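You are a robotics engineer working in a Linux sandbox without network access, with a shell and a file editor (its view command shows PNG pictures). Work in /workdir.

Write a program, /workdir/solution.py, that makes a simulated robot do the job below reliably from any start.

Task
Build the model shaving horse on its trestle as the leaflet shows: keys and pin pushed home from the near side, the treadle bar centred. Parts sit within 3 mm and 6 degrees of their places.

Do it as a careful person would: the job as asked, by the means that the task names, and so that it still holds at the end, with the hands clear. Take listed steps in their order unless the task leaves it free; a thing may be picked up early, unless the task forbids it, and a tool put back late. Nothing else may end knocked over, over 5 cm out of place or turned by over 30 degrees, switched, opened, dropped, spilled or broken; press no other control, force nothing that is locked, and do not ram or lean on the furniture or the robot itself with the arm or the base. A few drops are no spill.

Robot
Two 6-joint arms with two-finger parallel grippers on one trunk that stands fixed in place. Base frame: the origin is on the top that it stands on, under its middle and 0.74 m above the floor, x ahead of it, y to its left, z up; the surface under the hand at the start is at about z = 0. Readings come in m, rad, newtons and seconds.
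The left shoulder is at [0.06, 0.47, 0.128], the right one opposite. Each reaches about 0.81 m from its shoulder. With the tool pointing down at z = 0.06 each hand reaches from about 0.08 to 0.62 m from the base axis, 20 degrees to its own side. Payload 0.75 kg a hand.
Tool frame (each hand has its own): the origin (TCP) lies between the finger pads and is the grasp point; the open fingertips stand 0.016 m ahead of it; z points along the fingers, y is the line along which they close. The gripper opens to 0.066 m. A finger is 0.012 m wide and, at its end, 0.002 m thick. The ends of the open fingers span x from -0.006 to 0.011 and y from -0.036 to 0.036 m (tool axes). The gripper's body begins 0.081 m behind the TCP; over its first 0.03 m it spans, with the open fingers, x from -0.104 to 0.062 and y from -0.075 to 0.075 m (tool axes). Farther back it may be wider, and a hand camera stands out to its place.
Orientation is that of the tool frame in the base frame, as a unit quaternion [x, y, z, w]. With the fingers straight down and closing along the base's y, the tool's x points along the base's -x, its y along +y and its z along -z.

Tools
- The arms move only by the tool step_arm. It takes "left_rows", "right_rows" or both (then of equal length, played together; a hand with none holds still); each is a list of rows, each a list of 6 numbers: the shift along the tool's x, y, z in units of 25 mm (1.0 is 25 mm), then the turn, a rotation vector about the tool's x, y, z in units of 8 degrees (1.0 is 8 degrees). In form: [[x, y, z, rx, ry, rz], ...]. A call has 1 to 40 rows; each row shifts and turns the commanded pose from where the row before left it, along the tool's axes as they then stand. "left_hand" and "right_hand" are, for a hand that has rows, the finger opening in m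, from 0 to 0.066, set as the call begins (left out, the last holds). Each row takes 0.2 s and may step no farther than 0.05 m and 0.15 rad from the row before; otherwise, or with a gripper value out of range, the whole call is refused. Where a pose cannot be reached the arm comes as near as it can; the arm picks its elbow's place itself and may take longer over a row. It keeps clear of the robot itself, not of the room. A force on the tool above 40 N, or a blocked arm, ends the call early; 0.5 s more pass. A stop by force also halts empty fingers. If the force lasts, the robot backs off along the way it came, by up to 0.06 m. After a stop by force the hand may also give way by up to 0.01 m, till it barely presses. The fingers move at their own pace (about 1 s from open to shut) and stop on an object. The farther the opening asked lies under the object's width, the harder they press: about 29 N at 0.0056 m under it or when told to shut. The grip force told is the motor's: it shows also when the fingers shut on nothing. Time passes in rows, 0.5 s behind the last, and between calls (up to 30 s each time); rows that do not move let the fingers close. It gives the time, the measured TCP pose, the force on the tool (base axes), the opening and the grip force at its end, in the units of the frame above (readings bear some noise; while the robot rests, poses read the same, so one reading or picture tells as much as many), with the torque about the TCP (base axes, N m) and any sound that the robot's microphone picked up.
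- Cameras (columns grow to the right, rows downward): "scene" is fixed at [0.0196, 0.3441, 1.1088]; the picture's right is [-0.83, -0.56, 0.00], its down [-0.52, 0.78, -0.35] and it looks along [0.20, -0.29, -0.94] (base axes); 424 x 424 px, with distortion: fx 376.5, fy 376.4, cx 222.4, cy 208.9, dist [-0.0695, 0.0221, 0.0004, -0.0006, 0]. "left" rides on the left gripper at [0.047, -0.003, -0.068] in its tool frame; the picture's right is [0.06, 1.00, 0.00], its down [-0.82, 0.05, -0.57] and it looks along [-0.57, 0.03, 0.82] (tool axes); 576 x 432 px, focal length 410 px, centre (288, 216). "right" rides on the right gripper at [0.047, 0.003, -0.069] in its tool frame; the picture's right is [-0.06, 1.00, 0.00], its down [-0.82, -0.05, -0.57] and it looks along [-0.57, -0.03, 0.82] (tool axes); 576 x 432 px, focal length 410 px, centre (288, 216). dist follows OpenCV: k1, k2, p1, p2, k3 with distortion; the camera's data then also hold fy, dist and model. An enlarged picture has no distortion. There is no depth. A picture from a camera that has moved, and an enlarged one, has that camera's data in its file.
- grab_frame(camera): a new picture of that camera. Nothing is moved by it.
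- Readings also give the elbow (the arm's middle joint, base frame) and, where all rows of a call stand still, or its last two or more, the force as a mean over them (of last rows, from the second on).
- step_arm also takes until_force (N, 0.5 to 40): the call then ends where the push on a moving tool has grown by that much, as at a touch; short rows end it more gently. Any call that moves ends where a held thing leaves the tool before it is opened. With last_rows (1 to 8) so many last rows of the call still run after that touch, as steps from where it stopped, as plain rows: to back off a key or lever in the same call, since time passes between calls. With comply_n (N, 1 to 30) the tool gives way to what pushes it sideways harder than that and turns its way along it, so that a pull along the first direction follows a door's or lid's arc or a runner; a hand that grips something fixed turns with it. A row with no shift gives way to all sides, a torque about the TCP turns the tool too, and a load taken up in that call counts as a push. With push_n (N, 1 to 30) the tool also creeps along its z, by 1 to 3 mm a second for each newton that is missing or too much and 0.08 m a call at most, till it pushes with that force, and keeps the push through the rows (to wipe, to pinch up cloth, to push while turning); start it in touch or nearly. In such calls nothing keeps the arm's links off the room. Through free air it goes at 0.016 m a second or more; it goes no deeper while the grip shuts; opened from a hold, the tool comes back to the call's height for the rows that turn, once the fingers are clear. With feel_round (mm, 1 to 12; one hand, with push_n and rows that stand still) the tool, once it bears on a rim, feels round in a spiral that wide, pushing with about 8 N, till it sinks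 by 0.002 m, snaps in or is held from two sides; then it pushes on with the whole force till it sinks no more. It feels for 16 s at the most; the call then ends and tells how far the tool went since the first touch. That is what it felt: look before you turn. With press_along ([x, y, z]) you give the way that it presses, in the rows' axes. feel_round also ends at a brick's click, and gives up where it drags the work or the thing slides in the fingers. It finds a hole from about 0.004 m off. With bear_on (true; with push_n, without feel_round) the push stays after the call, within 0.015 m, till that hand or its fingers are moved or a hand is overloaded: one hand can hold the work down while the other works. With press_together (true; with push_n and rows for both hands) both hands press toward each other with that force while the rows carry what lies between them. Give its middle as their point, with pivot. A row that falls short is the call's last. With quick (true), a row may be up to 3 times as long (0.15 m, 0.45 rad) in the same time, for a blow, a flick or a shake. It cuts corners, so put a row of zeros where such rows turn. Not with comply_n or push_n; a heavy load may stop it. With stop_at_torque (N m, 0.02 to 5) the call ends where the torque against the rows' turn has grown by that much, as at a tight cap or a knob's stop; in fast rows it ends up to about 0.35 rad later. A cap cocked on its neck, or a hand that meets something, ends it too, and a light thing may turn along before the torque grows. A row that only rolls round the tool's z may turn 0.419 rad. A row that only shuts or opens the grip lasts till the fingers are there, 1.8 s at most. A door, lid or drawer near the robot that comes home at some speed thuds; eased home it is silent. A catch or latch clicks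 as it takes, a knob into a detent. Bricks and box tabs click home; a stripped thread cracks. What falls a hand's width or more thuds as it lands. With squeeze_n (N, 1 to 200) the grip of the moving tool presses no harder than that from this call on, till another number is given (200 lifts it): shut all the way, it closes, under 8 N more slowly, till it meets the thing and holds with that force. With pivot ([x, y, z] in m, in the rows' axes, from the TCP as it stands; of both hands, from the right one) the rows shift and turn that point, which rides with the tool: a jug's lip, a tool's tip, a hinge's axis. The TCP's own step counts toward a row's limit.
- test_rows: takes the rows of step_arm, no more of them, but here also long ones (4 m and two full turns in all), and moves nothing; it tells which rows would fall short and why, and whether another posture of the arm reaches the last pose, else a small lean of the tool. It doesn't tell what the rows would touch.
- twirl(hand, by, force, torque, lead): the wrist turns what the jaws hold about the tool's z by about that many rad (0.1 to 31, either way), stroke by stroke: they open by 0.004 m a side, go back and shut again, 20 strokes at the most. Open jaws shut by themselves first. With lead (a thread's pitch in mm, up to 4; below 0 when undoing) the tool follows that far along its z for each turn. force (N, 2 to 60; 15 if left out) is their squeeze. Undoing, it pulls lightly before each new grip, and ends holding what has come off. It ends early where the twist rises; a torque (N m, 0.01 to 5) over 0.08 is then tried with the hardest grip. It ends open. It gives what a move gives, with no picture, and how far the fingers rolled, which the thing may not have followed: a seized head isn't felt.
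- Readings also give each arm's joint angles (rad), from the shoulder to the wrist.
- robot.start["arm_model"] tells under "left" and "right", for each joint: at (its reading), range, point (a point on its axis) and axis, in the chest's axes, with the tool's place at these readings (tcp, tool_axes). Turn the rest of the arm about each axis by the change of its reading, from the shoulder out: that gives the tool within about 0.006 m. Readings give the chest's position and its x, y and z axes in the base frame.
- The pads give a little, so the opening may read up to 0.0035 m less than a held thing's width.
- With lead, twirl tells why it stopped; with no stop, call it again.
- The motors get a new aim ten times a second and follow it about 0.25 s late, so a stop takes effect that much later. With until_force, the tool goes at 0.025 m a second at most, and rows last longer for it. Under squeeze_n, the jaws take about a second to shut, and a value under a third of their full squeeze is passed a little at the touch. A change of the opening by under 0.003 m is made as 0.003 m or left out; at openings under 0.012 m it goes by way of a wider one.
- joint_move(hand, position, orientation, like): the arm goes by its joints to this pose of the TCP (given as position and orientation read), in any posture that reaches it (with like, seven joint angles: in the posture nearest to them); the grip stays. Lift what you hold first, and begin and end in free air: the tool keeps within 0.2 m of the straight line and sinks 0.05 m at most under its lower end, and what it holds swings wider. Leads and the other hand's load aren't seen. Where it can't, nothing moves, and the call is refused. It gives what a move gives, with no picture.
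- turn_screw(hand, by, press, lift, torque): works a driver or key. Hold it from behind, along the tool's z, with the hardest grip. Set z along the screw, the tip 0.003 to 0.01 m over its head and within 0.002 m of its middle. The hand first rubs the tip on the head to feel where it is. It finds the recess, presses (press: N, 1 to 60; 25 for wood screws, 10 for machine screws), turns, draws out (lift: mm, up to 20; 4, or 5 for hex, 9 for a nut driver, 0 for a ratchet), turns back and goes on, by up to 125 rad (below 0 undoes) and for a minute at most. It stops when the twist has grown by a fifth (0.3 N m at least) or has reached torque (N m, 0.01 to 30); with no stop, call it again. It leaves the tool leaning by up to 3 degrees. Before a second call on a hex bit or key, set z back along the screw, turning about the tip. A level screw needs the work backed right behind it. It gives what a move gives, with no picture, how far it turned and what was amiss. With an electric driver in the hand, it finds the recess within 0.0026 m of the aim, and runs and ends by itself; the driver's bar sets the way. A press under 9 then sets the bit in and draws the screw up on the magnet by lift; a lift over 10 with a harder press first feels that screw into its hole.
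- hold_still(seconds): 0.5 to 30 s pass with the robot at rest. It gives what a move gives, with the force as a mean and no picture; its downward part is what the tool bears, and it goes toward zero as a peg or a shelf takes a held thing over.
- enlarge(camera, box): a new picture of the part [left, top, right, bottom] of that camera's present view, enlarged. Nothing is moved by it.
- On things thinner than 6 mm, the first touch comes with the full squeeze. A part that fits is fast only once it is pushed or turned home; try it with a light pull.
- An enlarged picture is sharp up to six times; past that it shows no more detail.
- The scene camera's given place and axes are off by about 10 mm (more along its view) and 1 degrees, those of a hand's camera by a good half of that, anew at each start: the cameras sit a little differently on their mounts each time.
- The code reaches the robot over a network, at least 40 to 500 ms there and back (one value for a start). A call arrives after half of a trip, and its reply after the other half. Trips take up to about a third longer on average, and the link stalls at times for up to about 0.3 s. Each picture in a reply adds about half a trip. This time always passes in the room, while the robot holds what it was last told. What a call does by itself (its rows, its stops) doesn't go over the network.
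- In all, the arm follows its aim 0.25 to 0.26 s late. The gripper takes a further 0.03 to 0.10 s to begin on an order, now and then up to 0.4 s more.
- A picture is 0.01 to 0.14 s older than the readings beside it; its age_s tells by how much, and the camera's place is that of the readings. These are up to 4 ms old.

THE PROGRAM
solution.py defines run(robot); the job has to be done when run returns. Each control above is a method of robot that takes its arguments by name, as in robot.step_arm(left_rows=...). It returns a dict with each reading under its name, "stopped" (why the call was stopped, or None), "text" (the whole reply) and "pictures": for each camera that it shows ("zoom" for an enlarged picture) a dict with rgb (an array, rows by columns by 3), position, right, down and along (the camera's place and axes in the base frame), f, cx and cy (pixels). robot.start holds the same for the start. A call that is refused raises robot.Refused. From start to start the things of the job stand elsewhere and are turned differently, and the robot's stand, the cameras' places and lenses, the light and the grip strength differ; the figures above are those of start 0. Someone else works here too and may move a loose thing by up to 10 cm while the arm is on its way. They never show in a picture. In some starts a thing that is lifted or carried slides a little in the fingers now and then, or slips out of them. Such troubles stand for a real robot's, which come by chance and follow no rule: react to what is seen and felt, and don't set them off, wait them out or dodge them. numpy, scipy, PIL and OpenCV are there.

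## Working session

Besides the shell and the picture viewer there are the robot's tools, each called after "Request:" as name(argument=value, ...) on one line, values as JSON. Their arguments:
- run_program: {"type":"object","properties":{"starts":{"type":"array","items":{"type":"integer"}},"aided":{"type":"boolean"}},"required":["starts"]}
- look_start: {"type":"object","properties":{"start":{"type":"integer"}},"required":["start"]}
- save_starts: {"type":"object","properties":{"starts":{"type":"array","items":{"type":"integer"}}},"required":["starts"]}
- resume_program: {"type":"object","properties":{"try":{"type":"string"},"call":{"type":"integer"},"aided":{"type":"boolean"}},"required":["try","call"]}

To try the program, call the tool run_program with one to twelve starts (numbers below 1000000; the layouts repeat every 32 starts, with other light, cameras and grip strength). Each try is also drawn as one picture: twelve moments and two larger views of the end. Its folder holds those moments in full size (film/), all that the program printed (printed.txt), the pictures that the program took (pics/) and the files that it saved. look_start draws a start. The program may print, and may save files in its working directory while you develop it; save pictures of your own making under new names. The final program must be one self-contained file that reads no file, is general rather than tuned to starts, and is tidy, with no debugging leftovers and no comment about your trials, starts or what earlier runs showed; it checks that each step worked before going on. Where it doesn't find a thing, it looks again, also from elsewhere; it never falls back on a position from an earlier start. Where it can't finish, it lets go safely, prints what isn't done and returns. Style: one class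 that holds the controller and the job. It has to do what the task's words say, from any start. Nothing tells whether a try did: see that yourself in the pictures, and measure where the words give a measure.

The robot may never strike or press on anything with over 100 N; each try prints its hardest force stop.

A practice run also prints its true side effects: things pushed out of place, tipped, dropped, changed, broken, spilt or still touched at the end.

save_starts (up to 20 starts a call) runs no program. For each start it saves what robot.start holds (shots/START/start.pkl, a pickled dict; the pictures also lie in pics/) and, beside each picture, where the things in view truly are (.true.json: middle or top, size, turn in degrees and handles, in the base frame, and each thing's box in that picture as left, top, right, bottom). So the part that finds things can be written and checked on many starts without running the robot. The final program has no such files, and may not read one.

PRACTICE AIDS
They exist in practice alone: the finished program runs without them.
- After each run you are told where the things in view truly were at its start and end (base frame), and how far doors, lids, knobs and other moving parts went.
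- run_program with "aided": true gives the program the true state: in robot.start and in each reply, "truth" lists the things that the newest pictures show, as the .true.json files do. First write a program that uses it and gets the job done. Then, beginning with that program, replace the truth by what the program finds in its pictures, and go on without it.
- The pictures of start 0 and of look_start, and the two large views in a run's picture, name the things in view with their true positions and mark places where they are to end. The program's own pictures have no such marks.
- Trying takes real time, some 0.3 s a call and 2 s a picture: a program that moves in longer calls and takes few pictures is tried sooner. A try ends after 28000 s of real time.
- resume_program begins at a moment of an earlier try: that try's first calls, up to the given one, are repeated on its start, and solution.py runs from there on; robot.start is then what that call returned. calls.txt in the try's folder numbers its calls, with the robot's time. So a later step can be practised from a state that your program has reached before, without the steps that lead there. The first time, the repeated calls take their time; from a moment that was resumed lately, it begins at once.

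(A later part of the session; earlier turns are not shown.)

```bash
cd /workdir; ./lg 032_start96 1230 1640 | grep -v -E "build|approach|fit_grip|fit_load| A #|locate|inspect" | cut -c1-110 | awk 'NR<=110'
```

```text
1230 === checkpoint 1230 treadle bar
1233 plan treadle bar:loose@[20.2 -27. 1.5] R cost 8.2 at [0. 54. 10.5] z [0. -0. -1.] w 9 side -1 end 41 
1233 > pick R treadle bar:loose@[20.2 -27. 1.5]
1239 glide R by [-0.4 -0.5 -20.6] left [-0.1 -0.1 0.2][-0.2 0.1 -0.1] 
1248 squeeze gap 5.3 
1249 glide R by [0. 0. 40.] left [0. -0.1 -1.][0.1 0. -0.1] 
1250 < pick (12s)
1252 look_on eye [13.2 12.8 15.4] (11s)
1253 fit_camera L sh 0.63 [3.2 -1.1 2.7][0.1 -0.2 -1.1] 
1254 > insert R
1256 fit_camera False R #207 sh 0.00 [0. 0. 0.][0. 0. 0.] 
1256 depth 76.9 off [-5.2 0.1 14.8] ang [2.2 0. -0.5] 
1272 depth 70.7 off [-2. 0. 4.5] ang [0.8 0.7 0.3] 
1282 depth 71.3 off [0.1 0. 3.4] ang [0.7 0.8 -0.8] 
1292 depth 70.9 off [-0.2 0. -0.9] ang [1.3 -0.6 -0.7] 
1302 depth 69.5 off [-1.8 0. -3.2] ang [4.9 0.7 -2.7] 
1304 depth 69.4 off [-0.4 -0. -4.2] ang [5.4 0.8 -4.] 
1306 depth 67.5 off [-2. -0. -3.8] ang [5.3 1.4 -3.6] 
1306 < insert False (54s)
1306 depth 67.5 off [-2. -0. -3.8] ang [5.3 1.4 -3.6] 
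1307 glide R by [7. -0.6 -0.] left [-0.8 -1. -2.4][-0.2 0.5 0.2] 
1309 look_on eye [15.5 15.4 9.6] (9s)
1310 fit_camera L sh 0.71 [-1. -0.3 -2.2][-1.2 -0.1 0.4] 
1311 > insert R
1313 fit_camera False R #217 sh 0.00 [0. 0. 0.][0. 0. 0.] 
1313 depth 75.1 off [-4.1 0.1 15.3] ang [0.3 0.5 -0.4] 
1327 depth 70.9 off [0.6 -0. -0.3] ang [-0.3 -0.4 0.9] 
1337 depth 70.4 off [-0.1 -0. -0.2] ang [0.1 -0.4 -0.1] 
1338 glide R by [-8.3 0.7 0.] left [-7.1 3.3 -3.7][-0.1 0.4 0.6] 
1340 depth 70.7 off [2.7 -0. 3.] ang [1.5 -1. -0.7] 
1350 A False #222 sh 0.61/0.38 [67. 25.][0. 289.] arm [0. 0. 0.][0. 0. 0.] 
1350 fit_camera False R #223 sh 0.00 [0. 0. 0.][0. 0. 0.] 
1350 fit_camera L sh 0.78 [-0.1 -0.1 0.1][0. 0. 0.] 
1350 < insert False (43s)
1350 depth 69.9 off [0.9 -0. -0.9] ang [-0. -0.4 0.3] 
1351 glide R by [4.5 -0.4 -0.1] left [1.5 1.1 -0.3][0.4 0.1 0.] 
1351 > put_down R
1358 glide R by [0.7 -0.2 -13.4] left [-0.6 0.8 -0.][0.2 0.2 0.4] 
1358 > release R loose
1362 glide R by [1.3 3.6 39.8] left [0.4 -4. -1.1][-1.1 -0.1 0.6] 
1362 < release 
1362 < put_down (19s)
1368 find_trestle #225 sh 0.69 [34.2 3.2] -94.3 (7s)
1369 === checkpoint 1369 treadle bar
1372 plan treadle bar:loose@[39.7 -46.7 0.4] R cost 9.0 at [0. 54. 13.] z [-0. -0. -1.] w 9 side -1 end 41 
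1372 > pick R treadle bar:loose@[39.7 -46.7 0.4]
1380 glide R by [-0.9 -0. -20.7] left [0.6 -0.2 -0.6][-0.1 -0.1 -0.2] 
1385 squeeze gap 7.7 
1386 glide R by [0. 0. 40.] left [-1.4 -0.5 -0.5][0.1 0.3 -0.3] 
1387 < pick (11s)
1389 look_on eye [15.4 14.9 9.6] (11s)
1390 fit_camera L sh 0.83 [0.4 -0.7 -1.][-0.2 0.3 0.5] 
1391 > insert R
1393 fit_camera False R #231 sh 0.00 [0. 0. 0.][0. 0. 0.] 
1393 depth 86.8 off [-1.1 0. 2.4] ang [3. -0.8 -3.2] 
1411 depth 73.5 off [-4.6 0.1 10.4] ang [1.1 1. 0.3] 
1429 depth 71.9 off [-0.3 0. 0.8] ang [1. -0. -0.1] 
1439 depth 71.5 off [-1. -0. -2.3] ang [4.6 -0.1 -1.3] 
1449 depth 71.9 off [-6.9 0.1 13.1] ang [-0.6 1.8 0.3] 
1459 depth 71.7 off [-5.7 0.1 10.8] ang [2.2 1.9 0.] 
1469 depth 69.3 off [-3.7 0. 3.9] ang [0.9 0.7 -0.3] 
1479 depth 71.7 off [-3.7 0. 5.9] ang [4.2 0.4 -0.4] 
1481 depth 71.5 off [-3.9 0. 6.1] ang [4.2 0.4 -0.2] 
1483 depth 71.7 off [-4. -0. 6.2] ang [4.1 0.3 -0.2] 
1483 < insert False (94s)
1483 depth 71.7 off [-4. -0. 6.2] ang [4.1 0.3 -0.2] 
1484 glide R by [2.8 -0.2 0.] left [-3.6 -3.5 -10.9][-1.6 1.9 -0.7] 
1487 look_on eye [15.4 15.3 10.1] (14s)
1488 fit_camera L sh 0.70 [1.1 -1.4 -1.2][-0.6 0. 0.1] 
1488 travel False R 
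1488 depth -18.9 off [462.7 0.7 246.9] ang [37. -22.6 16.] 
1488 > put_down R
1494 glide R by [-1.1 -0.1 -14.6] left [0.1 -1. 0.1][0.3 -0.1 -0.1] 
1494 > release R loose
1498 glide R by [-0.1 4.8 39.7] left [-1. -4.4 -3.6][-1.4 0.8 0.4] 
1498 < release 
1498 < put_down (15s)
1504 find_trestle #246 sh 0.73 [34.3 3.2] -94.3 
1505 === checkpoint 1505 treadle bar
1508 plan treadle bar:loose@[44.1 -32.5 0.4] R cost 8.8 at [0. 54. 13.] z [0. -0. -1.] w 9 side -1 end 41 
1508 > pick R treadle bar:loose@[44.1 -32.5 0.4]
1514 glide R by [-0.9 -0. -19.7] left [-0.2 -1.5 -0.3][-0. 0. -0.1] 
1519 squeeze gap 8.4 
1520 glide R by [0. 0. 40.] left [1.3 -0.1 0.9][0. -0.5 -0.2] 
1521 < pick (10s)
1523 look_on eye [13.2 13.1 14.9] (12s)
1524 fit_camera L sh 0.68 [3.2 0.8 1.4][-0.3 -0.4 -0.1] 
1525 > insert R
1527 fit_camera False R #251 sh 0.00 [0. 0. 0.][0. 0. 0.] 
1527 depth 85.9 off [-5.2 0.1 12.5] ang [0.4 -0.8 0.3] 
1541 depth 70.9 off [-3.8 0. -0.7] ang [0.7 -0.2 0.3] 
1551 depth 71.0 off [-0.4 0. 1.1] ang [-0.1 -0. 0.3] 
1561 depth 70.1 off [-1.9 0. -0.6] ang [2.2 0.2 -2.1] 
1571 depth 69.7 off [-0.6 0. -0.8] ang [2.3 0.5 -0.4] 
1581 depth 68.6 off [-2.8 0. 5.1] ang [1. 0.9 -0.7] 
1591 depth 70.4 off [-3.9 0. 6.7] ang [0.5 1.1 -0.] 
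1601 depth 69.0 off [-3.4 0. 4.9] ang [0.6 0.7 0.2] 
1611 A False #263 sh 0.62/0.40 [75. 20.][0. 240.] arm [0. 0. 0.][0. 0. 0.] 
1611 fit_camera False R #264 sh 0.00 [0. 0. 0.][0. 0. 0.] 
1611 fit_camera L sh 0.79 [0.1 0.1 0.2][0. -0.1 -0.] 
1611 < insert False (93s)
1611 depth 71.6 off [-4.2 0.1 6.2] ang [0.8 1.1 -0.] 
1612 glide R by [2.9 -0.3 -0.] left [-2.8 -4. -9.3][-1.1 1.2 0.3] 
1615 look_on eye [15.2 14.6 9.2] (12s)
1616 fit_camera L sh 0.76 [4.1 -1.8 0.1][-0.6 -0.5 -0.4] 
1616 travel False R 
1616 depth -17.9 off [459.6 -3.4 241.5] ang [37.6 -21.6 15.2] 
1616 > put_down R
1622 glide R by [-0.2 -1.9 -14.2] left [0.7 0.6 -1.9][-0. 0.3 0.2] 
1622 > release R loose
```

```bash
cd /workdir; ./lg 032_start96 1391 1484 | cut -c1-120 | head -50; ./ov 032_start96 1 233 237
```

```text
1391 > insert R
1393 fit_grip sh 0.89 gap 8.0 [-0.8 -0.1 2.4][0.1 -1.1 0.]#230 
1393 fit_camera False R #231 sh 0.00 [0. 0. 0.][0. 0. 0.] 
1393 fit_load sh 0.93 [-0.1 0.6 2.7][-0.2 -2.4 -1.7] 
1393 A #232 sh 0.88/0.90 [75. 106.][0. 280.] arm [1.2 1.2 4.3][-0.2 -2.5 -1.8] 
1393 depth 86.8 off [-1.1 0. 2.4] ang [3. -0.8 -3.2] 
1395 approach R left [-0.1 -0.4 16.3][0.8 -0.7 -0.2] 
1397 approach R left [-0.9 -0.7 5.3][0.1 -0.3 -0.3] 
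1399 approach R left [-2.3 -3.7 -7.6][-0.9 0.9 -0.3] 
1401 approach R left [-2.9 -3.6 -11.4][-0.9 1.2 -0.1] 
1403 approach R left [-1. -1.7 -3.8][-0.4 0.5 -0.1] 
1405 approach R left [-1.4 -2.7 -3.9][-0.6 0.3 -0.2] 
1407 approach R left [-3.1 -3.6 -10.][-1.1 1.1 0.3] 
1409 approach R left [-2.7 -3.3 -9.3][-0.8 1.1 -0.] 
1411 fit_load sh 0.86 [1. 0.6 1.5][-0. 0. 0.2] 
1411 A #233 sh 0.86/0.87 [79. 135.][0. 273.] arm [1.3 1.3 1.9][-0. -0. 0.3] 
1411 depth 73.5 off [-4.6 0.1 10.4] ang [1.1 1. 0.3] 
1413 approach R left [-3.3 -2.1 -9.8][-0.8 1. -0.2] 
1415 approach R left [-3. -2.3 -10.9][-1.2 0.9 -0.2] 
1417 approach R left [-3.1 -3.3 -7.6][-0.7 1.1 0.1] 
1419 approach R left [-2.4 -3.3 -10.][-1.2 1. -0.1] 
1421 approach R left [-3.3 -2.6 -12.1][-1.2 1.3 -0.1] 
1423 approach R left [-1.8 -1. -1.5][-0.4 0.4 0.1] 
1425 approach R left [-1.6 -0.3 -2.7][-0.2 0.5 0.1] 
1427 approach R left [-1.5 0. -1.6][-0.1 0.3 0.] 
1429 A #234 sh 0.86/0.89 [71. 121.][0. 276.] arm [0.5 -0.1 0.6][-0.1 -0.7 -0.1] 
1429 depth 71.9 off [-0.3 0. 0.8] ang [1. -0. -0.1] 
1431 approach R left [-2.2 0.6 -1.9][-0.2 0.4 0.] 
1433 approach R left [-2.4 -0.7 -2.1][-0.2 0.4 0.2] 
1435 approach R left [-1.9 0. -5.1][-0.4 0.5 0.1] 
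1437 approach R left [-1.3 -0.1 -1.7][-0.1 0.5 -0.1] 
1439 fit_grip sh 0.88 gap 8.0 [-0.7 -0.6 2.1][0.1 -1.4 -0.6]#235 
1439 fit_load sh 0.89 [-1.5 -0.2 0.8][-0.1 -2.3 -1.2] 
1439 A #236 sh 0.87/0.91 [70. 119.][0. 277.] arm [-1.3 -0.3 0.8][-0.1 -2.3 -1.1] 
1439 depth 71.5 off [-1. -0. -2.3] ang [4.6 -0.1 -1.3] 
1441 approach R left [-1.9 -0.8 -1.8][-0.1 0.2 0.4] 
1443 approach R left [-1.6 -4.4 -10.6][-1.2 1. -0.2] 
1445 approach R left [-1.4 -5.6 -13.4][-1.5 1.6 -0.5] 
1447 approach R left [-1.5 -4.5 -11.7][-1.2 1.4 -0.4] 
1449 fit_grip sh 0.89 gap 8.0 [0. 1.1 -0.3][-0.1 -0.3 1.1]#237 
1449 fit_load sh 0.79 [1.6 1.6 -0.][0.1 1.5 0.9] 
1449 A #238 sh 0.83/0.81 [71. 129.][0. 277.] arm [1.8 1.9 -0.][0.1 1.5 1.] 
1449 depth 71.9 off [-6.9 0.1 13.1] ang [-0.6 1.8 0.3] 
1451 approach R left [-2.8 -1.8 -7.5][-0.9 1.1 -0.1] 
1453 approach R left [-2.5 -0.9 -4.7][-0.4 0.2 0.3] 
1455 approach R left [-2.5 -3.2 -8.1][-0.8 1.1 -0.4] 
1457 approach R left [-2.7 -4.8 -12.3][-1.7 1.4 -0.2] 
1459 A #239 sh 0.85/0.86 [71. 136.][0. 270.] arm [-0.6 -0. 0.1][-0. -0.8 -0.2] 
1459 depth 71.7 off [-5.7 0.1 10.8] ang [2.2 1.9 0.] 
1461 approach R left [-2.3 -2.3 -6.5][-0.4 0.8 0.1] 
```

View /tmp/m.png

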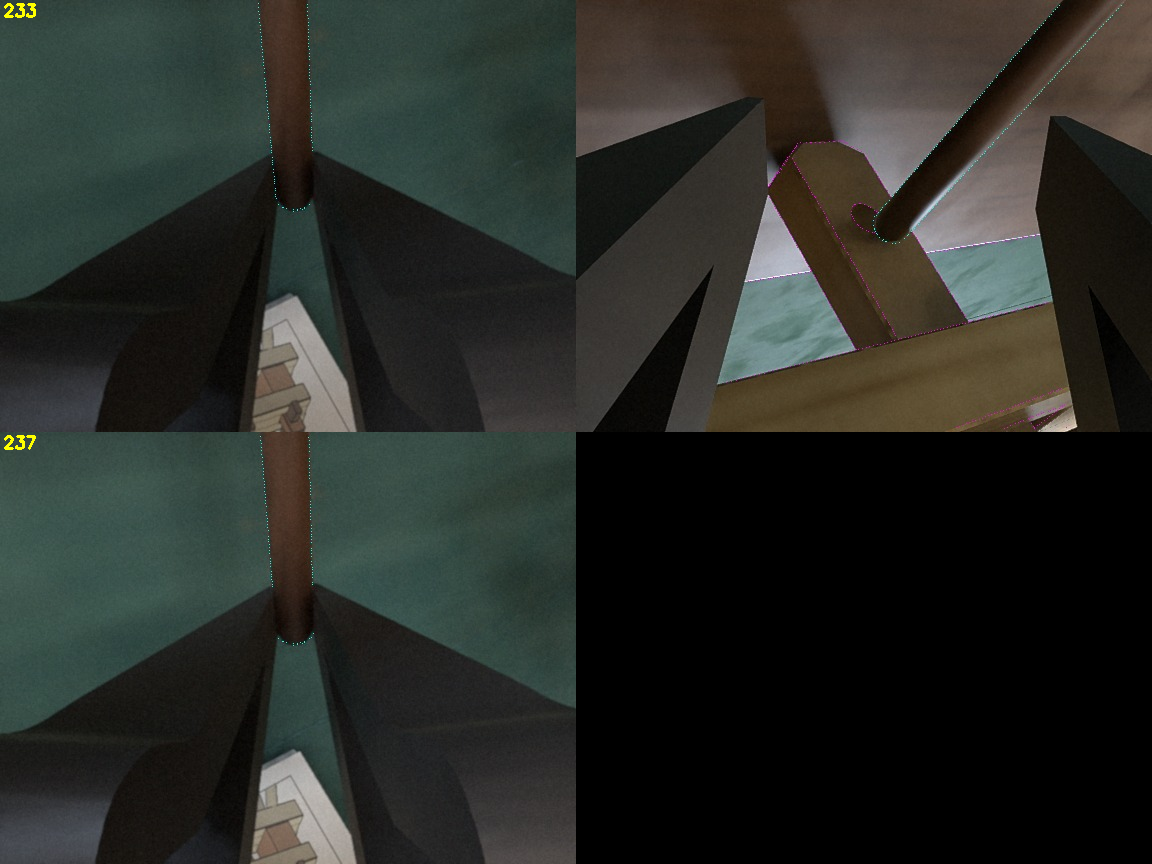

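```bash
cd /workdir; cat /tmp/mv.py; python3 /tmp/mv.py 032_start96 1391 1450 r | cut -c1-170 | head -48
```

```text
import pickle,sys,numpy as np
np.set_printoptions(precision=1,suppress=True,linewidth=220,sign=' ',formatter={'float':lambda x:f'{x:6.1f}'})
import glob
M=pickle.load(open(glob.glob(f'runs/{sys.argv[1]}_*/moves.pkl')[0],'rb'))
a,b=int(sys.argv[2]),int(sys.argv[3])
for m in M:
    if a<=m['n']<=b and (len(sys.argv)<5 or m['arm'][0]==sys.argv[4]):
        print(m['n'],m['arm'][0],m['by'][:5].ljust(5),'dq',(m['j']-m['j0'])*1e3,'w',''.join('+' if w>0 else '-' for w in m['way']),'q-cmd',(m['j']-m['cmd'])*1e3,'q-aim',(m['j']-m['aim'])*1e3)
        if m['by']=='travel': print('    q',np.array2string(m['j'],formatter={'float':lambda x:f'{x:.2f}'}))Traceback (most recent call last):
  File "/tmp/mv.py", line 4, in <module>
    M=pickle.load(open(glob.glob(f'runs/{sys.argv[1]}_*/moves.pkl')[0],'rb'))
                       ~~~~~~~~~~~~~~~~~~~~~~~~~~~~~~~~~~~~~~~~~~~~^^^
IndexError: list index out of range
```

```bash
cd /workdir; sed -i 's/{sys.argv\[1\]}_\*/{sys.argv[1]}*/' /tmp/mv.py; cp /tmp/mv.py dev/mv.py; python3 dev/mv.py 032_start96 1390 1432 r | cut -c1-170 | head -48
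```

```text
1391 r trave dq [ 477.5 1507.8 -1183.5  335.2 -274.6  846.0] w ++++-- q-cmd [  -4.9   26.3  -43.1  -14.2   22.0    3.5] q-aim [  -3.8   20.0  -28.9  -11.7   19.1    6.4]
    q [0.81 1.01 0.58 0.31 1.13 0.79]
1394 r appro dq [ -16.5   72.8 -168.8   55.7  119.1  -35.0] w -+-++- q-cmd [   1.3   47.3  -78.0  -20.2   35.4   15.8] q-aim [  -4.6   23.0  -94.5   -7.2   48.9   12.9]
1395 r appro dq [  12.1  -19.9  137.3   14.1  -75.4  -22.0] w +-++-- q-cmd [  -2.3   75.5  -54.0  -20.5   24.7   13.4] q-aim [   1.2   36.5  -21.9   -1.1    4.6   -1.1]
1396 r appro dq [  -9.5   -4.0 -110.9  -19.4   56.2   19.0] w ----++ q-cmd [   0.4   56.3  -69.5  -12.3   34.2    4.6] q-aim [  -2.0   -0.9  -68.1  -12.5   29.7    9.9]
1397 r appro dq [   7.1  -11.7  109.7   24.0  -52.7  -21.0] w +-++-- q-cmd [  -4.1   77.3  -57.1  -16.4   31.7   10.9] q-aim [  -1.2   20.8  -23.1    3.6    8.1   -3.1]
1398 r appro dq [  -7.9   16.2  -75.5   -4.8   21.5    5.0] w -+--++ q-cmd [  -1.4   35.6  -48.9   -4.2   21.0   -2.4] q-aim [  -2.8    3.6  -33.9    6.8   -1.5   -6.1]
1399 r appro dq [  10.0  -28.3   61.8    2.0  -23.1   -3.0] w +-++-- q-cmd [  -2.6   83.2  -70.8  -17.0   37.5   11.3] q-aim [   0.9    8.7  -36.8    0.8    6.6   -1.1]
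1400 r appro dq [  -7.0   27.6  -63.5  -11.9   24.6   12.0] w -+--++ q-cmd [   0.2   34.9  -50.6   -8.0   21.8    1.1] q-aim [   0.2    2.9  -35.6   -3.1    0.0    2.9]
1401 r appro dq [   7.3  -34.2   64.2    7.0  -25.2   -7.0] w +-++-- q-cmd [  -1.8   82.0  -70.1  -21.5   39.0   15.8] q-aim [   1.2    2.1  -36.1   -4.1    6.0    3.9]
1402 r appro dq [  -0.0  -16.1   21.3   -7.0  -13.5   -7.0] w --+--- q-cmd [   1.4   66.3  -49.6  -11.9   26.0    9.1] q-aim [   1.3  -13.7  -15.6   -5.4   -7.0   -5.4]
1403 r appro dq [   5.8  -13.8   58.1   12.9  -19.0   -4.0] w +-++-- q-cmd [  -1.8   68.3  -45.9  -20.7   27.0    8.3] q-aim [   0.7    0.8  -11.9   -0.5    0.4   -1.4]
1404 r appro dq [  -6.2   15.7  -51.3   -6.0   13.8    7.0] w -+--++ q-cmd [   1.6   20.2  -23.8   -9.9    9.5   -2.7] q-aim [   0.8  -11.8   -8.8    1.5  -12.3   -2.4]
1405 r appro dq [   5.6   -6.9   35.3    9.9   -6.7   -5.0] w +-++-- q-cmd [  -2.1   77.4  -61.9  -17.1   34.4    9.6] q-aim [   0.0    9.6  -27.9    3.3    7.5    0.6]
1406 r appro dq [  -5.0   30.2  -61.4  -13.7   31.0   14.0] w -+--++ q-cmd [   2.6   32.9  -49.9  -13.0   22.8    5.1] q-aim [   1.4   11.5  -34.9   -2.3   12.1    6.6]
1407 r appro dq [   5.8  -41.5   66.0    8.9  -42.3   -9.0] w +-++-- q-cmd [  -1.2   74.8  -57.3  -20.0   29.2   14.9] q-aim [   0.9   -1.7  -23.3   -1.4   -3.8    5.6]
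1408 r appro dq [  -7.1   26.2  -55.2   -9.0   28.2    6.0] w -+--++ q-cmd [   2.1   28.0  -39.1  -14.2   19.6    8.0] q-aim [   0.2   -3.8  -24.1   -2.4   -2.0    3.6]
1409 r appro dq [   7.4  -24.3   52.6    6.8  -23.7   -9.0] w +-++-- q-cmd [  -0.5   75.8  -59.9  -22.9   31.4   17.0] q-aim [   1.2    0.2  -25.9   -3.6    0.7    2.6]
1412 r appro dq [ -13.5   46.7  -87.7   -8.8   41.3   10.0] w -+--++ q-cmd [   1.4   34.5  -54.6  -17.0   28.6    8.7] q-aim [  -0.6    5.1  -39.6   -4.0    8.0    2.1]
1413 r appro dq [   5.3  -34.2   68.4   10.8  -30.0  -12.0] w +-++-- q-cmd [  -2.7   76.3  -62.4  -22.7   36.7   13.7] q-aim [  -1.6    0.5  -28.4   -1.3    5.7   -1.9]
1414 r appro dq [  -7.3   32.2  -71.8   -2.1   28.0    9.0] w -+--++ q-cmd [  -0.8   35.1  -58.1  -11.0   33.1    6.8] q-aim [  -2.5    3.1  -43.1    4.6    6.1   -0.9]
1415 r appro dq [   6.2  -36.8   79.3    9.3  -32.7  -12.0] w +-++-- q-cmd [  -4.6   72.0  -54.9  -16.1   34.1    9.8] q-aim [  -2.7   -4.1  -20.9    5.9    1.1   -4.9]
1416 r appro dq [  -4.2   24.7  -52.6  -12.1   16.1    7.0] w -+--++ q-cmd [  -0.1   23.1  -31.3  -10.3   16.5    1.3] q-aim [  -0.5   -8.9  -16.3    1.8  -10.5   -5.9]
1417 r appro dq [   8.2  -16.0   43.6    0.9  -15.9    3.0] w +-++-- q-cmd [  -1.9   78.0  -63.8  -22.0   34.3   15.8] q-aim [   1.3    4.7  -29.8   -5.3    1.3    5.1]
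1418 r appro dq [  -8.5   42.0  -77.4   -4.8   39.5    9.0] w -+--++ q-cmd [  -0.6   41.0  -65.1  -13.3   30.6    8.0] q-aim [  -0.8   17.1  -50.1   -2.2   13.1    6.1]
1419 r appro dq [   7.0  -50.9   89.4   14.2  -44.4  -18.0] w +-++-- q-cmd [  -2.8   72.7  -51.8  -17.4   29.3   11.1] q-aim [  -0.2   -4.3  -17.8    4.1   -3.7   -3.9]
1420 r appro dq [   0.0   -0.3   25.4   -5.2   -7.5    0.0] w +++-++ q-cmd [  -2.8   27.8  -27.2   -7.6   16.2    0.1] q-aim [  -0.1   -4.2    6.8    4.7  -10.8   -7.3]
1421 r appro dq [   5.3  -31.0   28.2    4.8  -18.9   -5.0] w +-++-- q-cmd [  -3.9   64.4  -42.5  -17.2   25.4    8.2] q-aim [  -1.2   -9.3  -14.6    1.5   -5.4   -4.3]
1422 r appro dq [  -6.4   28.9  -50.0   -9.9   29.1   12.0] w -+--++ q-cmd [  -1.4   22.8  -30.0   -8.9   16.7    0.6] q-aim [  -1.2   -6.3  -15.0   -0.3   -0.6   -0.3]
1423 r appro dq [   6.7  -18.0   59.1    9.9  -29.4  -10.0] w +-++-- q-cmd [  -4.3   67.0  -39.5  -16.4   20.1    7.2] q-aim [  -0.9    1.6   -5.5    1.5   -5.7   -2.3]
1424 r appro dq [  -3.6   18.2  -48.9  -15.9   22.7    9.0] w -+--++ q-cmd [   1.0   17.3  -19.7  -15.1    9.6   -0.6] q-aim [   1.9   -6.1   -4.7   -6.3   -7.4   -1.3]
1425 r appro dq [   4.0  -21.9   50.6   11.0  -19.5   -6.0] w +-++-- q-cmd [  -4.3   64.1  -37.7  -20.5   18.1    9.1] q-aim [  -0.5   -2.1   -3.7   -3.3   -2.6    0.7]
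1426 r appro dq [  -5.7   27.3  -49.4    0.1   23.9    6.0] w -+--++ q-cmd [   0.3   17.3  -18.5   -9.6    7.4   -1.2] q-aim [   0.2   -0.6   -3.5    4.8   -3.0   -1.3]
1427 r appro dq [   5.4  -23.9   45.7   -0.3  -19.9   -6.0] w +-++-- q-cmd [  -4.9   66.5  -41.5  -22.4   20.8    9.4] q-aim [  -0.9    1.4   -7.5   -3.4    1.4    0.7]
1430 r appro dq [  -6.4   26.1  -48.7    8.1   27.3    7.0] w -+-+++ q-cmd [   1.8   12.2   -9.6  -18.1    0.4   -1.9] q-aim [   1.6   -5.4    5.4    2.8   -8.5   -1.3]
1431 r appro dq [   1.9  -21.6   41.3    4.3  -17.4  -10.0] w +-++-- q-cmd [  -7.4   65.5  -38.3  -20.4   18.9    5.8] q-aim [  -2.9   -0.3   -4.3   -0.9   -1.2   -3.3]
1432 r appro dq [  -2.2   43.4  -77.1  -11.3   44.2   14.0] w -+--++ q-cmd [   2.3   29.2  -40.5  -14.7   19.6    1.5] q-aim [   1.3   16.4  -30.4   -4.1   18.3    2.7]
```

```bash
cd /workdir; grep -E "STOP|TEXT" runs/032_start96/log.txt | cut -c1-150; python3 - <<'E'
import pickle,numpy as np
np.set_printoptions(precision=2,suppress=True,linewidth=220,sign=' ')
M=pickle.load(open('runs/032_start96/moves.pkl','rb'))
last=-99
for m in M:
    if m['arm']=='right' and m['by']=='travel' and m['n']-last>35 and m['n']<1700:
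        last=m['n']; print(m['n'],m['j'],''.join('+' if w>0 else '-' for w in m['way']),((m['j']-m['cmd'])*1e3).round().astype(int))
E
```

```text
[211 391s]   STOP stopped in row 6 (left hand): the held thing left the tool; the commanded pose is now the measured one
[1165 1426s]   TEXT heard: thud
[2177 2715s]   TEXT left hand out of reach, approached as far as the arm can: row 14 (row 14: the arm would meet the robot's body; short by 0.027 m an
[2216 2757s]   STOP stopped in row 2 (right hand): the force on the tool passed its limit at 40 N (the readings are from after the stop); the commande
[2246 2790s]   STOP stopped in row 2 (right hand): the force on the tool passed its limit at 41 N (the readings are from after the stop); the commande
[2352 2929s]   STOP stopped in row 2 (right hand): the force on the tool passed its limit at 40 N (the readings are from after the stop); the commande
[2355 2931s]   STOP stopped in row 4 (right hand): the force on the tool passed its limit at 40 N (the readings are from after the stop); the commande
[2386 2971s]   STOP stopped in row 10 (right hand): the force on the tool passed its limit at 40 N (the readings are from after the stop); the command
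4 [ 0.32 -0.48  1.75  0.02  1.44 -0.03] --++-- [ 8 16  6 -3  5  9]
42 [ 0.73  0.38  0.87  0.57  1.81  1.38] ++-+++ [-5  8 10 -2 -2 -2]
114 [ 0.34 -0.47  1.75 -0.03  1.41 -0.05] --+-++ [ 2 21  0  1  2 -4]
197 [ 0.34 -0.48  1.75 -0.03  1.41 -0.04] --+-+- [-1 23 -1  5 -1  3]
242 [ 0.88  0.07  1.89  1.42  0.93 -0.04] ++++-- [ -1  -3 -11 -18   0   8]
280 [ 0.33 -0.48  1.77 -0.01  1.4  -0.06] ----+- [-2 12  7  6 -1  0]
317 [ 0.75  0.65  1.23 -0.47  1.56  2.17] ++--++ [-4 -1 -4  0  1 -6]
366 [ 0.86  0.42  1.45  1.27  0.93  0.02] ++-+-+ [ -4   1   7 -10  -2  -7]
444 [ 0.33 -0.49  1.76 -0.02  1.39 -0.07] --+-+- [-5 10 -7  3  3 -2]
483 [-0.29 -0.21  1.54  0.41  2.    0.74] -+-+++ [ -3  -1   9   4  -7 -12]
520 [ 0.64 -0.61  2.33 -0.04  1.82 -0.07] +-+-+- [ -9  21 -15  -1 -12  -4]
556 [ 0.41  0.56  0.47  0.56  1.96  1.51] ++-+-+ [ -2  20 -33  -3  17   2]
593 [ 0.34 -0.48  1.75 -0.03  1.41 -0.06] --+-+- [ 0 15 -4  1 -6 -3]
657 [ 0.33 -0.48  1.74 -0.02  1.41 -0.06] ----++ [ -8  16   6   8  -5 -13]
695 [ 1.13  0.18  1.73  0.28  0.5   1.72] ++-+-+ [ -7  -3   0  -4  11 -15]
1122 [ 1.1  -0.38  2.19 -0.06  1.4  -0.09] --+-+- [ -8  17  -5  -8  -5 -12]
1178 [ 0.34 -0.49  1.76 -0.02  1.4  -0.05] --+-+- [  4  18   1  -1 -15   4]
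1232 [ 0.98 -0.53  2.24 -0.05  1.5  -0.08] +-+-++ [-12  15  -1  -5 -14 -17]
1308 [ 0.34 -0.51  1.79 -0.02  1.38 -0.04] --+-+- [ 10   6   9  -2 -15  10]
1354 [ 0.2   0.14  1.98 -0.08  1.01 -1.03] --+--- [  3  36 -13   5  -3  -3]
1391 [ 0.81  1.01  0.58  0.31  1.13  0.79] ++++-- [ -5  26 -43 -14  22   4]
1485 [ 0.33 -0.52  1.79 -0.01  1.37 -0.08] --+-+- [-1 12  1 -2 -8 -5]
1522 [ 0.35 -0.5   1.77 -0.03  1.4  -0.04] --++++ [ 14  13   1 -13 -11   6]
1613 [ 0.34 -0.52  1.8  -0.02  1.37 -0.05] +-++-- [ 5 15  9 -8 -9  9]
1652 [ 0.34 -0.5   1.78 -0.03  1.4  -0.05] +-++++ [ 11  13   9 -10 -19   5]
```

```bash
cd /workdir; grep -E "STOP|TEXT" runs/032_start101/log.txt runs/032_start97/log.txt | cut -c1-170; grep "=== checkpoint" runs/032_start101/log.txt | awk '{print $5,$6}' | tr '\n' ';'; echo;  grep "=== checkpoint" runs/032_start97/log.txt | awk '{print $5,$6}' | tr '\n' ';'; echo; ./lg 032_start96 196 460 | grep -v -E "build|approach|fit_grip|fit_load| A #|locate|inspect|fit_camera [LR]|release" | cut -c1-100 | awk 'NR<=100'
```

```text
runs/032_start101/log.txt:[542 713s]   STOP stopped in row 32 (left hand): the force on the tool passed its limit at 55 N (the readings are from after the stop); the comm
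56 riser;135 riser;203 bridge;560 bridge;649 bridge;679 bridge;712 bridge;745 bridge;774 bridge;813 bridge;917 bridge;949 bridge;1113 bridge;1141 bridge;
55 riser;218 riser;271 bridge;284 bridge;477 bridge;509 bridge;543 bridge;569 bridge;598 bridge;627 bridge;659 bridge;695 bridge;721 bridge;748 bridge;
196 === checkpoint 196 bridge
199 plan bridge:loose@[32.1 43.5 0.2] L cost 0.9 at [-45. 0. 17.] z [0. 0. -1.] w 44 side 1 end 0 
199 > pick L bridge:loose@[32.1 43.5 0.2]
205 glide L by [1. -0.6 -20.3] left [-0.4 0.3 0.1][0.2 -0. -0.8] 
210 squeeze gap 43.4 
211 STOP stopped in row 6 (left hand): the held thing left the tool; the commanded pose is now the m
211 glide False L by [0. 0. 40.] left [1.3 0.1 7.9][0.3 0.1 0.] 
212 < pick False (11s)
213 travel False L 
213 travel False L 
218 find_trestle #34 sh 0.79 [34. 3.4] -94.1 (16s)
219 === checkpoint 219 bridge
219 > search bridge:lost@[32. 43.5 3.4]
224 find bridge:loose@[31.9 43.6 0.3] 
224 < search (7s)
227 plan bridge:loose@[31.8 43.6 0.3] L cost 0.9 at [-45. 0. 17.] z [0. 0. -1.] w 44 side 1 end 0 
227 > pick L bridge:loose@[31.8 43.6 0.3]
233 glide L by [-0.4 -0. -20.9] left [0.3 0.9 0.1][0.1 -0.1 -0.1] 
238 squeeze gap 43.4 
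239 glide L by [0. 0. 40.] left [-0.6 -0.5 0.5][-0.5 -0.1 -0.1] 
240 < pick (11s)
242 look_on eye [-13.8 -24.7 12.5] (7s)
244 > insert L
246 depth 60.9 off [-2.3 3.7 0.] ang [1.2 1.4 0.8] 
256 depth 46.0 off [0.4 -1.1 0.] ang [0.1 0.3 -0.1] 
260 depth 46.9 off [-0.8 0.1 0.] ang [0.1 -0.1 -0.] 
261 glide L by [0. 0. -9.7] left [-0. 0.4 0.5][-0. -0.1 -0.] 
263 depth 36.3 off [-1. 0.4 0.] ang [0.2 0. 0.2] 
264 glide L by [-0.5 -0.9 -15.] left [0.3 -0.5 -1.2][0. 0.2 -0.1] 
266 depth 22.3 off [-0.4 -0.3 0.] ang [0.2 -0.1 -0.1] 
267 glide L by [0.3 -0.5 -15.] left [-0.6 1. 1.1][-0.2 -0.5 -0.] 
269 depth 6.5 off [1.5 -0.6 0.] ang [-0.5 0.1 -0.6] 
270 glide L by [0.7 1.5 -10.5] left [-0.4 0.1 -5.2][0.4 0.3 0.2] 
272 depth 0.8 off [0.1 0.6 0.] ang [1.1 0.2 0.1] 
272 < insert (24s)
272 depth 0.8 off [0.1 0.6 0.] ang [1.1 0.2 0.1] 
276 glide L by [0.3 0.4 40.] left [-0.3 1.4 -1.][0.2 0.4 0.2] 
278 find_depth #48 sh 0.81 [231. 286.] depth 3.8 
278 depth 3.8 off [0.3 -0.2 0.] ang [1.7 3.7 -0.] 
278 check bridge:started@[34.5 10.3 13.7] depth 3.8 
279 === checkpoint 279 bridge
279 plan_onward bridge:started@[34.5 10.3 13.7] L cost 1.1 at [-45.9 0. 16.9] z [0. -0.1 -1.] w 44 s
279 > pick L bridge:started@[34.5 10.3 13.7]
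287 glide L by [1.4 -1.1 -20.2] left [1. -0.5 -0.4][-0.1 -0.1 0.3] 
292 squeeze gap 43.4 
293 < pick (11s)
294 look_on eye [16.4 -16.4 1.2] (10s)
295 > insert L
297 depth 2.6 off [-1.5 -1.3 0.] ang [-2. 2.7 -0.8] 
298 glide L by [0.9 -0.8 -6.1] left [1.1 -1.5 -5.3][0. 0.4 0.4] 
300 depth 1.5 off [-1.2 -0.4 0.] ang [0.7 0.1 -0.2] 
301 glide L by [0.5 -1.2 -5.5] left [0.4 -1.2 -5.][0.3 0.3 0.2] 
303 depth 1.3 off [-1.3 -0.5 0.] ang [-0.3 0.2 -0.3] 
304 glide L by [0.4 -1.3 -5.2] left [0.2 -0.9 -4.4][0.1 -0.1 -0.2] 
306 depth 0.6 off [-0.7 -0.4 0.] ang [-1.3 0.4 -0.6] 
306 < insert (9s)
306 depth 0.6 off [-0.7 -0.4 0.] ang [-1.3 0.4 -0.6] 
310 glide L by [0.1 5.1 39.7] left [0.8 0.7 -2.6][0.4 0.2 -0.2] 
312 find_depth #56 sh 0.63 [238. 96.] depth 1.3 
312 depth 1.3 off [-1.2 -0.7 0.] ang [-2.2 2.3 0.5] 
312 check bridge:built@[34.5 10.5 13.5] depth 1.3 
313 === checkpoint 313 key
313 plan key:loose@[46.3 -31.7 0.5] R cost 6.7 at [0. -18.6 12.6] z [0.3 0. -0.9] w 8 relay 
313 plan key:loose@[-1.7 7.6 0.4] NONE 
313 plan key:loose@[5. -37.2 0.3] NONE 
318 plan key:loose@[46.3 -31.7 0.5] R cost 6.6 at [0. -18.6 12.6] z [0.3 0. -0.9] w 8 relay 
318 > pick R key:loose@[46.3 -31.7 0.5]
324 glide R by [7.7 0.2 -19.] left [-0.2 -0.2 0.5][0.1 0.1 -0.1] 
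329 squeeze gap 7.3 
330 glide R by [0. 0. 40.] left [1.5 1.7 2.5][0.2 -0.2 0.2] 
331 < pick (10s)
331 > put_down R
339 glide R by [-0.2 -1.6 -14.6] left [0.7 -0.2 -2.5][-0.2 -0. -0.1] 
343 glide R by [0.7 -15.3 37.] left [2.2 -0.6 1.9][0.4 -0.3 -0.3] 
343 < put_down (11s)
344 === checkpoint 344 key
344 plan key:loose@[47.2 -5.3 0.5] L cost 2.9 at [0. -28.5 11.3] z [0. -0.4 -0.9] w 8 side 1 end 0 
344 plan key:loose@[-1.7 7.6 0.4] NONE 
344 plan key:loose@[5. -37.2 0.3] NONE 
347 plan key:loose@[47.1 -5.3 0.5] L cost 2.9 at [0. -28.5 11.3] z [0. -0.4 -0.9] w 8 side 1 end 0 
347 > pick L key:loose@[47.1 -5.3 0.5]
353 glide L by [-0.9 -9.6 -18.1] left [-0.4 1. 0.6][-0. 0.3 0.] 
362 squeeze gap 7.3 
363 glide L by [0. 0. 40.] left [2.1 0.2 3.6][-0.2 -0.4 0.1] 
364 < pick (14s)
366 look_on eye [-5.6 -20.6 9.3] 
368 > insert L
370 depth 54.6 off [4.6 -0. 6.2] ang [-4.1 -1.5 -3.2] 
382 depth 39.5 off [1. -0. 1.4] ang [-0.4 0.8 1.] 
386 depth 39.2 off [0.4 -0. 0.1] ang [0.2 0.3 -0.1] 
387 glide L by [8.2 -0.6 0.1] left [1.5 -0.5 -0.1][0. -0.2 -0.] 
389 depth 34.3 off [-0.2 -0. 1.2] ang [1.5 0.5 -0.3] 
395 depth 37.1 off [1.2 -0. 0.5] ang [-0.4 0.4 -0.2] 
399 depth 37.5 off [-2. -0. -1.6] ang [-1.1 -0.3 1.8] 
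405 depth 38.6 off [-0.5 -0. 1.] ang [0.4 0.2 0.2] 
413 depth 38.3 off [0. -0. 0.9] ang [0.2 0.2 -0.1] 
417 depth 38.8 off [0.1 -0. -1.1] ang [-0.1 0.5 0.3] 
421 depth 38.6 off [-0.2 -0. 0.2] ang [-0.2 0.3 0.1] 
422 glide L by [7.6 -0.5 0.1] left [-1.2 -0.6 0.4][-0.1 -0.1 -0.1] 
424 depth 30.3 off [-0.4 -0. 0.1] ang [-0.2 0.3 0.] 
```

```bash
cd /workdir; ./lg 032_start96 0 56 | cut -c1-90; ./lg 032_start96 425 600 | grep -E "plan|search|find |inspect|pinch|check|insert|put_down" | cut -c1-100; python3 - <<'E'
import pickle,numpy as np
d=pickle.load(open('runs/032_start96/truth56.pkl','rb')); d=d['things'] if isinstance(d,dict) else d
print([(t['name'],np.round(np.array(t['centre'])*100,1).tolist()) for t in d if 'key' in t['name']])
E
```

```text
0 > explore
55 learn_arms [34. 3.4] -94.2 (32s)
55 find_walls [74.9 64.7] 
55 find bridge:loose@[32.2 43.4 0.2] (7s)
55 find slotted block:loose@[51.3 40.3 -0.1] (6s)
55 find pin rest:loose@[20.9 -31.1 0.1] 
55 find lever:loose@[51.5 34.3 0.8] 
55 find seat:loose@[34.1 -43. 0.1] (7s)
55 find head:loose@[37.6 -28.8 0.] (10s)
55 find pad:loose@[8.5 28.2 0.] 
55 find riser:loose@[43.3 50.4 -0.] (14s)
55 find riser:loose@[54.8 14.2 -0.1] (14s)
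55 find treadle bar:loose@[20.2 -27. 1.5] (7s)
55 find pin:loose@[19.2 -22.7 1.8] 
55 find key:loose@[46.3 -31.7 0.5] (11s)
55 find key:loose@[-1.7 7.6 0.4] (7s)
55 find key:loose@[5. -37.2 0.3] 
55 < explore (206s)
55 > build 1
56 === checkpoint 56 riser
56 plan riser:loose@[43.3 50.4 -0.] L cost 0.4 at [0. 0. 78.] z [-0. 0. -1.] w 14 side 1 e
56 plan riser:loose@[54.8 14.2 -0.1] L cost 0.5 at [0. 0. 78.] z [0.2 -0.2 -1.] w 14 side 
56 > inspect riser:loose@[43.3 50.4 -0.]
436 < insert (77s)
442 check key:started@[35.3 18.9 16.2] depth 1.4 
443 === checkpoint 443 key
443 > pinch key:started@[35.3 18.9 16.2]
459 check key:built@[35.5 18.9 16.1] depth -0.4 
459 < pinch (16s)
460 === checkpoint 460 key
460 plan key:loose@[-1.7 7.6 0.4] NONE 
460 plan key:loose@[5. -37.2 0.3] NONE 
460 > inspect key:loose@[-1.7 7.6 0.4]
463 < inspect False 
464 === checkpoint 464 key
464 > search key:lost@[-1.7 7.6 0.4]
469 find False key:loose 
494 find False key:loose 
518 find key:loose@[13.8 -41.5 0.3] 
518 < search (84s)
518 plan key:loose@[13.8 -41.5 0.3] NONE 
518 plan key:loose@[5. -37.2 0.3] NONE 
518 > inspect key:loose@[13.8 -41.5 0.3]
521 < inspect False 
522 === checkpoint 522 key
522 > search key:lost@[13.8 -41.5 0.3]
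527 find key:loose@[3.9 -47.7 0.4] (7s)
527 < search (11s)
527 plan key:loose@[3.9 -47.7 0.4] NONE 
527 plan key:loose@[5. -37.2 0.3] NONE 
527 > inspect key:loose@[3.9 -47.7 0.4]
531 < inspect False (8s)
532 === checkpoint 532 key
532 > search key:lost@[3.9 -47.7 0.4]
538 find False key:loose 
562 find key:loose@[21.5 -35.2 1.5] (7s)
562 < search (49s)
562 plan key:loose@[21.5 -35.2 1.5] R cost 6.6 at [0. -23.7 12.9] z [0. 0. -1.] w 8 relay 
562 plan key:loose@[5. -37.2 0.3] NONE 
562 > inspect key:loose@[21.5 -35.2 1.5]
565 < inspect 
565 plan key:loose@[21.5 -35.2 1.5] R cost 6.6 at [0. -23.7 12.9] z [0. 0. -1.] w 8 relay 
578 > put_down R
588 < put_down (12s)
589 === checkpoint 589 key
589 plan key:loose@[20. -3.1 0.5] L cost 2.1 at [0. -23.7 12.9] z [-0. 0. -1.] w 8 side 1 end 0 
589 plan key:loose@[5. -37.2 0.3] NONE 
589 > inspect key:loose@[20. -3.1 0.5]
592 < inspect 
592 plan key:loose@[20.1 -3.2 0.5] L cost 2.1 at [0. -23.7 12.9] z [-0. 0. -1.] w 8 side 1 end 0 
[('tapered walnut key', [21.1, -31.2, 1.7]), ('tapered walnut key', [21.7, -35.3, 1.7]), ('tapered walnut key', [46.4, -31.6, 0.5])]
```

```bash
cd /workdir; cat src/c_vision2.py
```

```text
# ---------------------------------------------------------------- finding things by colour and outline

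# Each stuff's colour against the table's, in the terms of log_colours, and its spreads.
STUFFS = {'table': ((0, 0, -0.1), (0.05, 0.04, 0.4)), 'maple': ((0.29, -0.25, 0.4), (0.045, 0.07, 0.38)),
          'cherry': ((0.53, -0.36, -0.2), (0.05, 0.08, 0.38)), 'walnut': ((0.47, -0.15, -0.45), (0.05, 0.075, 0.33)),
          'brass': ((0, -0.8, 0.15), (0.11, 0.25, 0.4)), 'leather': ((0, -0.37, 0.05), (0.04, 0.05, 0.25)),
          'dark': ((0.33, -0.08, -0.95), (0.04, 0.09, 0.35)), 'paper': ((0.35, -0.03, 0.6), (0.035, 0.06, 0.3))}


def log_colours(view):
    """Each pixel's purpleness, blueness and brightness; the first hardly changes with the light."""
    red, green, blue = cv2.split(np.log(cv2.GaussianBlur(view.rgb.astype(np.float32), (0, 0), 0.8) + 6))
    return cv2.merge([red - green + 0.7 * (blue - green), blue - green, green])


def table_colour(views):
    """The colour of the table, which is the greenest large surface in some views."""
    colours = np.concatenate([log_colours(view)[::6, ::6].reshape(-1, 3) for view in views])
    return np.median(colours[colours[:, 0] < np.percentile(colours[:, 0], 10) + 0.1], 0)


def stuff_shares(view, table):
    """How likely each pixel is to show each stuff."""
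    channels = cv2.split(log_colours(view) - np.float32(table))
    odds = {stuff: np.exp(-0.5 * sum(((channel - m) / s) ** 2 for channel, m, s in zip(channels, mean, spread)))
            / float(np.prod(spread)) for stuff, (mean, spread) in STUFFS.items()}
    total = sum(odds.values()) + 1
    return {stuff: each / total for stuff, each in odds.items()}


def scaled(view, scale, corner=(0, 0), size=None):
    """The lens of a view's picture when it is scaled and then cut from a corner."""
    return changed(view, focal=view.focal * scale, centre=(view.centre + 0.5) * scale - 0.5 - corner,
                   size=view.size * scale if size is None else size)


def sketch(view, model, frame):
    """A picture of a model in which each pixel holds the number of its stuff, from one on."""
    canvas = np.zeros(view.size[::-1], np.uint8)
    for piece in model.pieces:
        pixels, depth = project(view, place(frame, piece.rings.reshape(-1, 3)))
        if piece.stuff and depth.max() > 0.02:
            cv2.fillConvexPoly(canvas, cv2.convexHull(np.int32(np.clip(pixels, -30000, 30000) * 16)),
                               1 + list(STUFFS).index(piece.stuff), shift=4)
    return canvas


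def grown(mask, by):
    return cv2.dilate(mask.astype(np.uint8), cv2.getStructuringElement(cv2.MORPH_ELLIPSE, (2 * by + 1,) * 2)) > 0


def ground_points(view):
    """Where each pixel's ray meets the table's plane."""
    return point_at(view, np.mgrid[:view.size[0], :view.size[1]].T, 0.0)


def evidence(view, solids, limits):
    """For each stuff, where a view shows it and where another; left out is what solids cover or lies off limits."""
    ground = ground_points(view)[..., :2]
    covered = np.any((ground < limits[0]) | (ground > limits[1]), -1)
    for model, frame in [*solids, *view.blockers]:
        covered |= sketch(view, model, frame) > 0
    free = np.float32(~grown(covered, 3))
    shares = {stuff: share * free for stuff, share in stuff_shares(view, view.arm.table).items() if stuff != 'dark'}
    known = sum(shares.values())
    return {stuff: cv2.merge([share, known - share]) for stuff, share in shares.items()}


def patches_of(view, signs, kind):
    """The middles of the patches in a view that could be part of a thing of some kind."""
    _, _, stats, middles = cv2.connectedComponentsWithStats(np.uint8(signs[kind.stuff][..., 0] > 0.5))
    points = point_at(view, middles[1:], 0.012)
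    areas = stats[1:, cv2.CC_STAT_AREA] * (project(view, points)[1] / view.focal) ** 2
    whole = np.prod(np.sort(np.ptp(kind.model.corners, axis=0))[1:])
    return points[(areas > 0.06 * whole) & (areas < 3 * whole)]


def match_outline(view, signs, model, frames, slack):
    """Slide a model's outline, in each of some poses at one place, over a view's evidence.

    Gives for each pose the share of its area that is borne out, and where it then stands.
    """
    middle = place(frames, model.middle[None])[:, 0].mean(0)
    pixel, depth = project(view, middle)
    scale = min(1.0, 30 * depth / (model.radius * view.focal))
    half, slide = 44, int(slack * view.focal * scale / depth) + 1
    corner = np.round((pixel + 0.5) * scale) - half
    small = scaled(view, scale, corner, (2 * half, 2 * half))
    cut = np.c_[np.eye(2), slide - corner]
    patches = {stuff: cv2.warpAffine(cv2.resize(signs[stuff], None, fx=scale, fy=scale, interpolation=cv2.INTER_AREA),
                                     cut, (2 * (half + slide),) * 2) for stuff in model.stuffs}
    own = sum(patch[..., 0] for patch in patches.values())
    results = []
    for frame in frames:
        drawn = sketch(small, model, frame)
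        scores = -0.7 * cv2.matchTemplate(own, np.float32(grown(drawn, 4) & ~grown(drawn, 1)), cv2.TM_CCORR)
        for stuff, patch in patches.items():
            scores += cv2.matchTemplate(patch[..., 0] - patch[..., 1],
                                        np.float32(drawn == 1 + list(STUFFS).index(stuff)), cv2.TM_CCORR)
        _, score, _, where = cv2.minMaxLoc(scores)
        start = place(frame, model.middle)
        end = point_at(view, project(view, start)[0] + (np.array(where) - slide) / scale, start[2])
        results.append((score / max(np.count_nonzero(drawn), 1), shifted(frame, end - start)))
    return results


def turned_about_middle(model, frame, angles):
    middle = place(frame, model.middle)
    return pose(middle, spin(Z, angles)) @ shifted(frame, -middle)


def best_outline(view, signs, model, frame, slack):
    """The score and pose of the best match of a model near a pose, however it is turned about the upright."""
    for swing, step in ((180, 9), (18, 6), (6, 2)):
        frames = turned_about_middle(model, frame, np.arange(-swing, swing + 1, step) * DEG)
        score, frame = max(match_outline(view, signs, model, frames, slack), key=lambda result: result[0])
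        slack *= 0.4
    return score, frame


def agreement(views_and_signs, model, frame):
    """How far the colours in some views bear out a model at a pose, from -1 to 1."""
    score, area = 0.0, 0.0
    for view, sign in views_and_signs:
        drawn = sketch(view, model, frame)
        ring = grown(drawn, 7) & ~grown(drawn, 3)
        for stuff in model.stuffs:
            inside = sign[stuff][drawn == 1 + list(STUFFS).index(stuff)].sum(0)
            score += inside[0] - inside[1] - 0.7 * sign[stuff][ring, 0].sum()
            area += inside.sum()
    return score / (area + 60)


def cover_colour(views, signs, model, random):
    """The pose in which a model too large for any one view covers most of its own colours and least of others."""
    small = [scaled(view, 1 / 8, size=view.size // 8) for view in views]
    gains = [cv2.resize(sum(sign[stuff][..., 0] for stuff in model.stuffs) - sign['table'] @ np.float32([1, 0.25]),
                        view.size, interpolation=cv2.INTER_AREA) for view, sign in zip(small, signs)]

    def gain(place_and_yaw):
        frame = flat_pose(*place_and_yaw)
        return sum(each[sketch(view, model, frame) > 0].sum() for view, each in zip(small, gains))

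    spots = np.concatenate([point_at(view, np.argwhere(each.T > np.min([0.5, each.max() - 1e-6])), model.middle[2])
                            for view, each in zip(small, gains)])
    tries = np.c_[random.choice(spots[:, :2], 300), random.uniform(-np.pi, np.pi, 300)]
    for spread in 0.6 ** np.arange(7):
        best = np.array(sorted(tries, key=gain)[-5:])
        tries = np.r_[best, np.repeat(best, 10, 0) + spread * random.normal(0, (0.05, 0.08, 0.5), (50, 3))]
    return flat_pose(*best[-1])


def resting_freedom(model, frame, shift, yaw, height=0.0, tilt=0.0):
    return freedom(place(frame, model.middle), [shift, shift, height], [tilt, tilt, yaw])


def lens_freedom(view, shift, angle):
    return freedom(view.frame[:3, 3], shift, angle)
```

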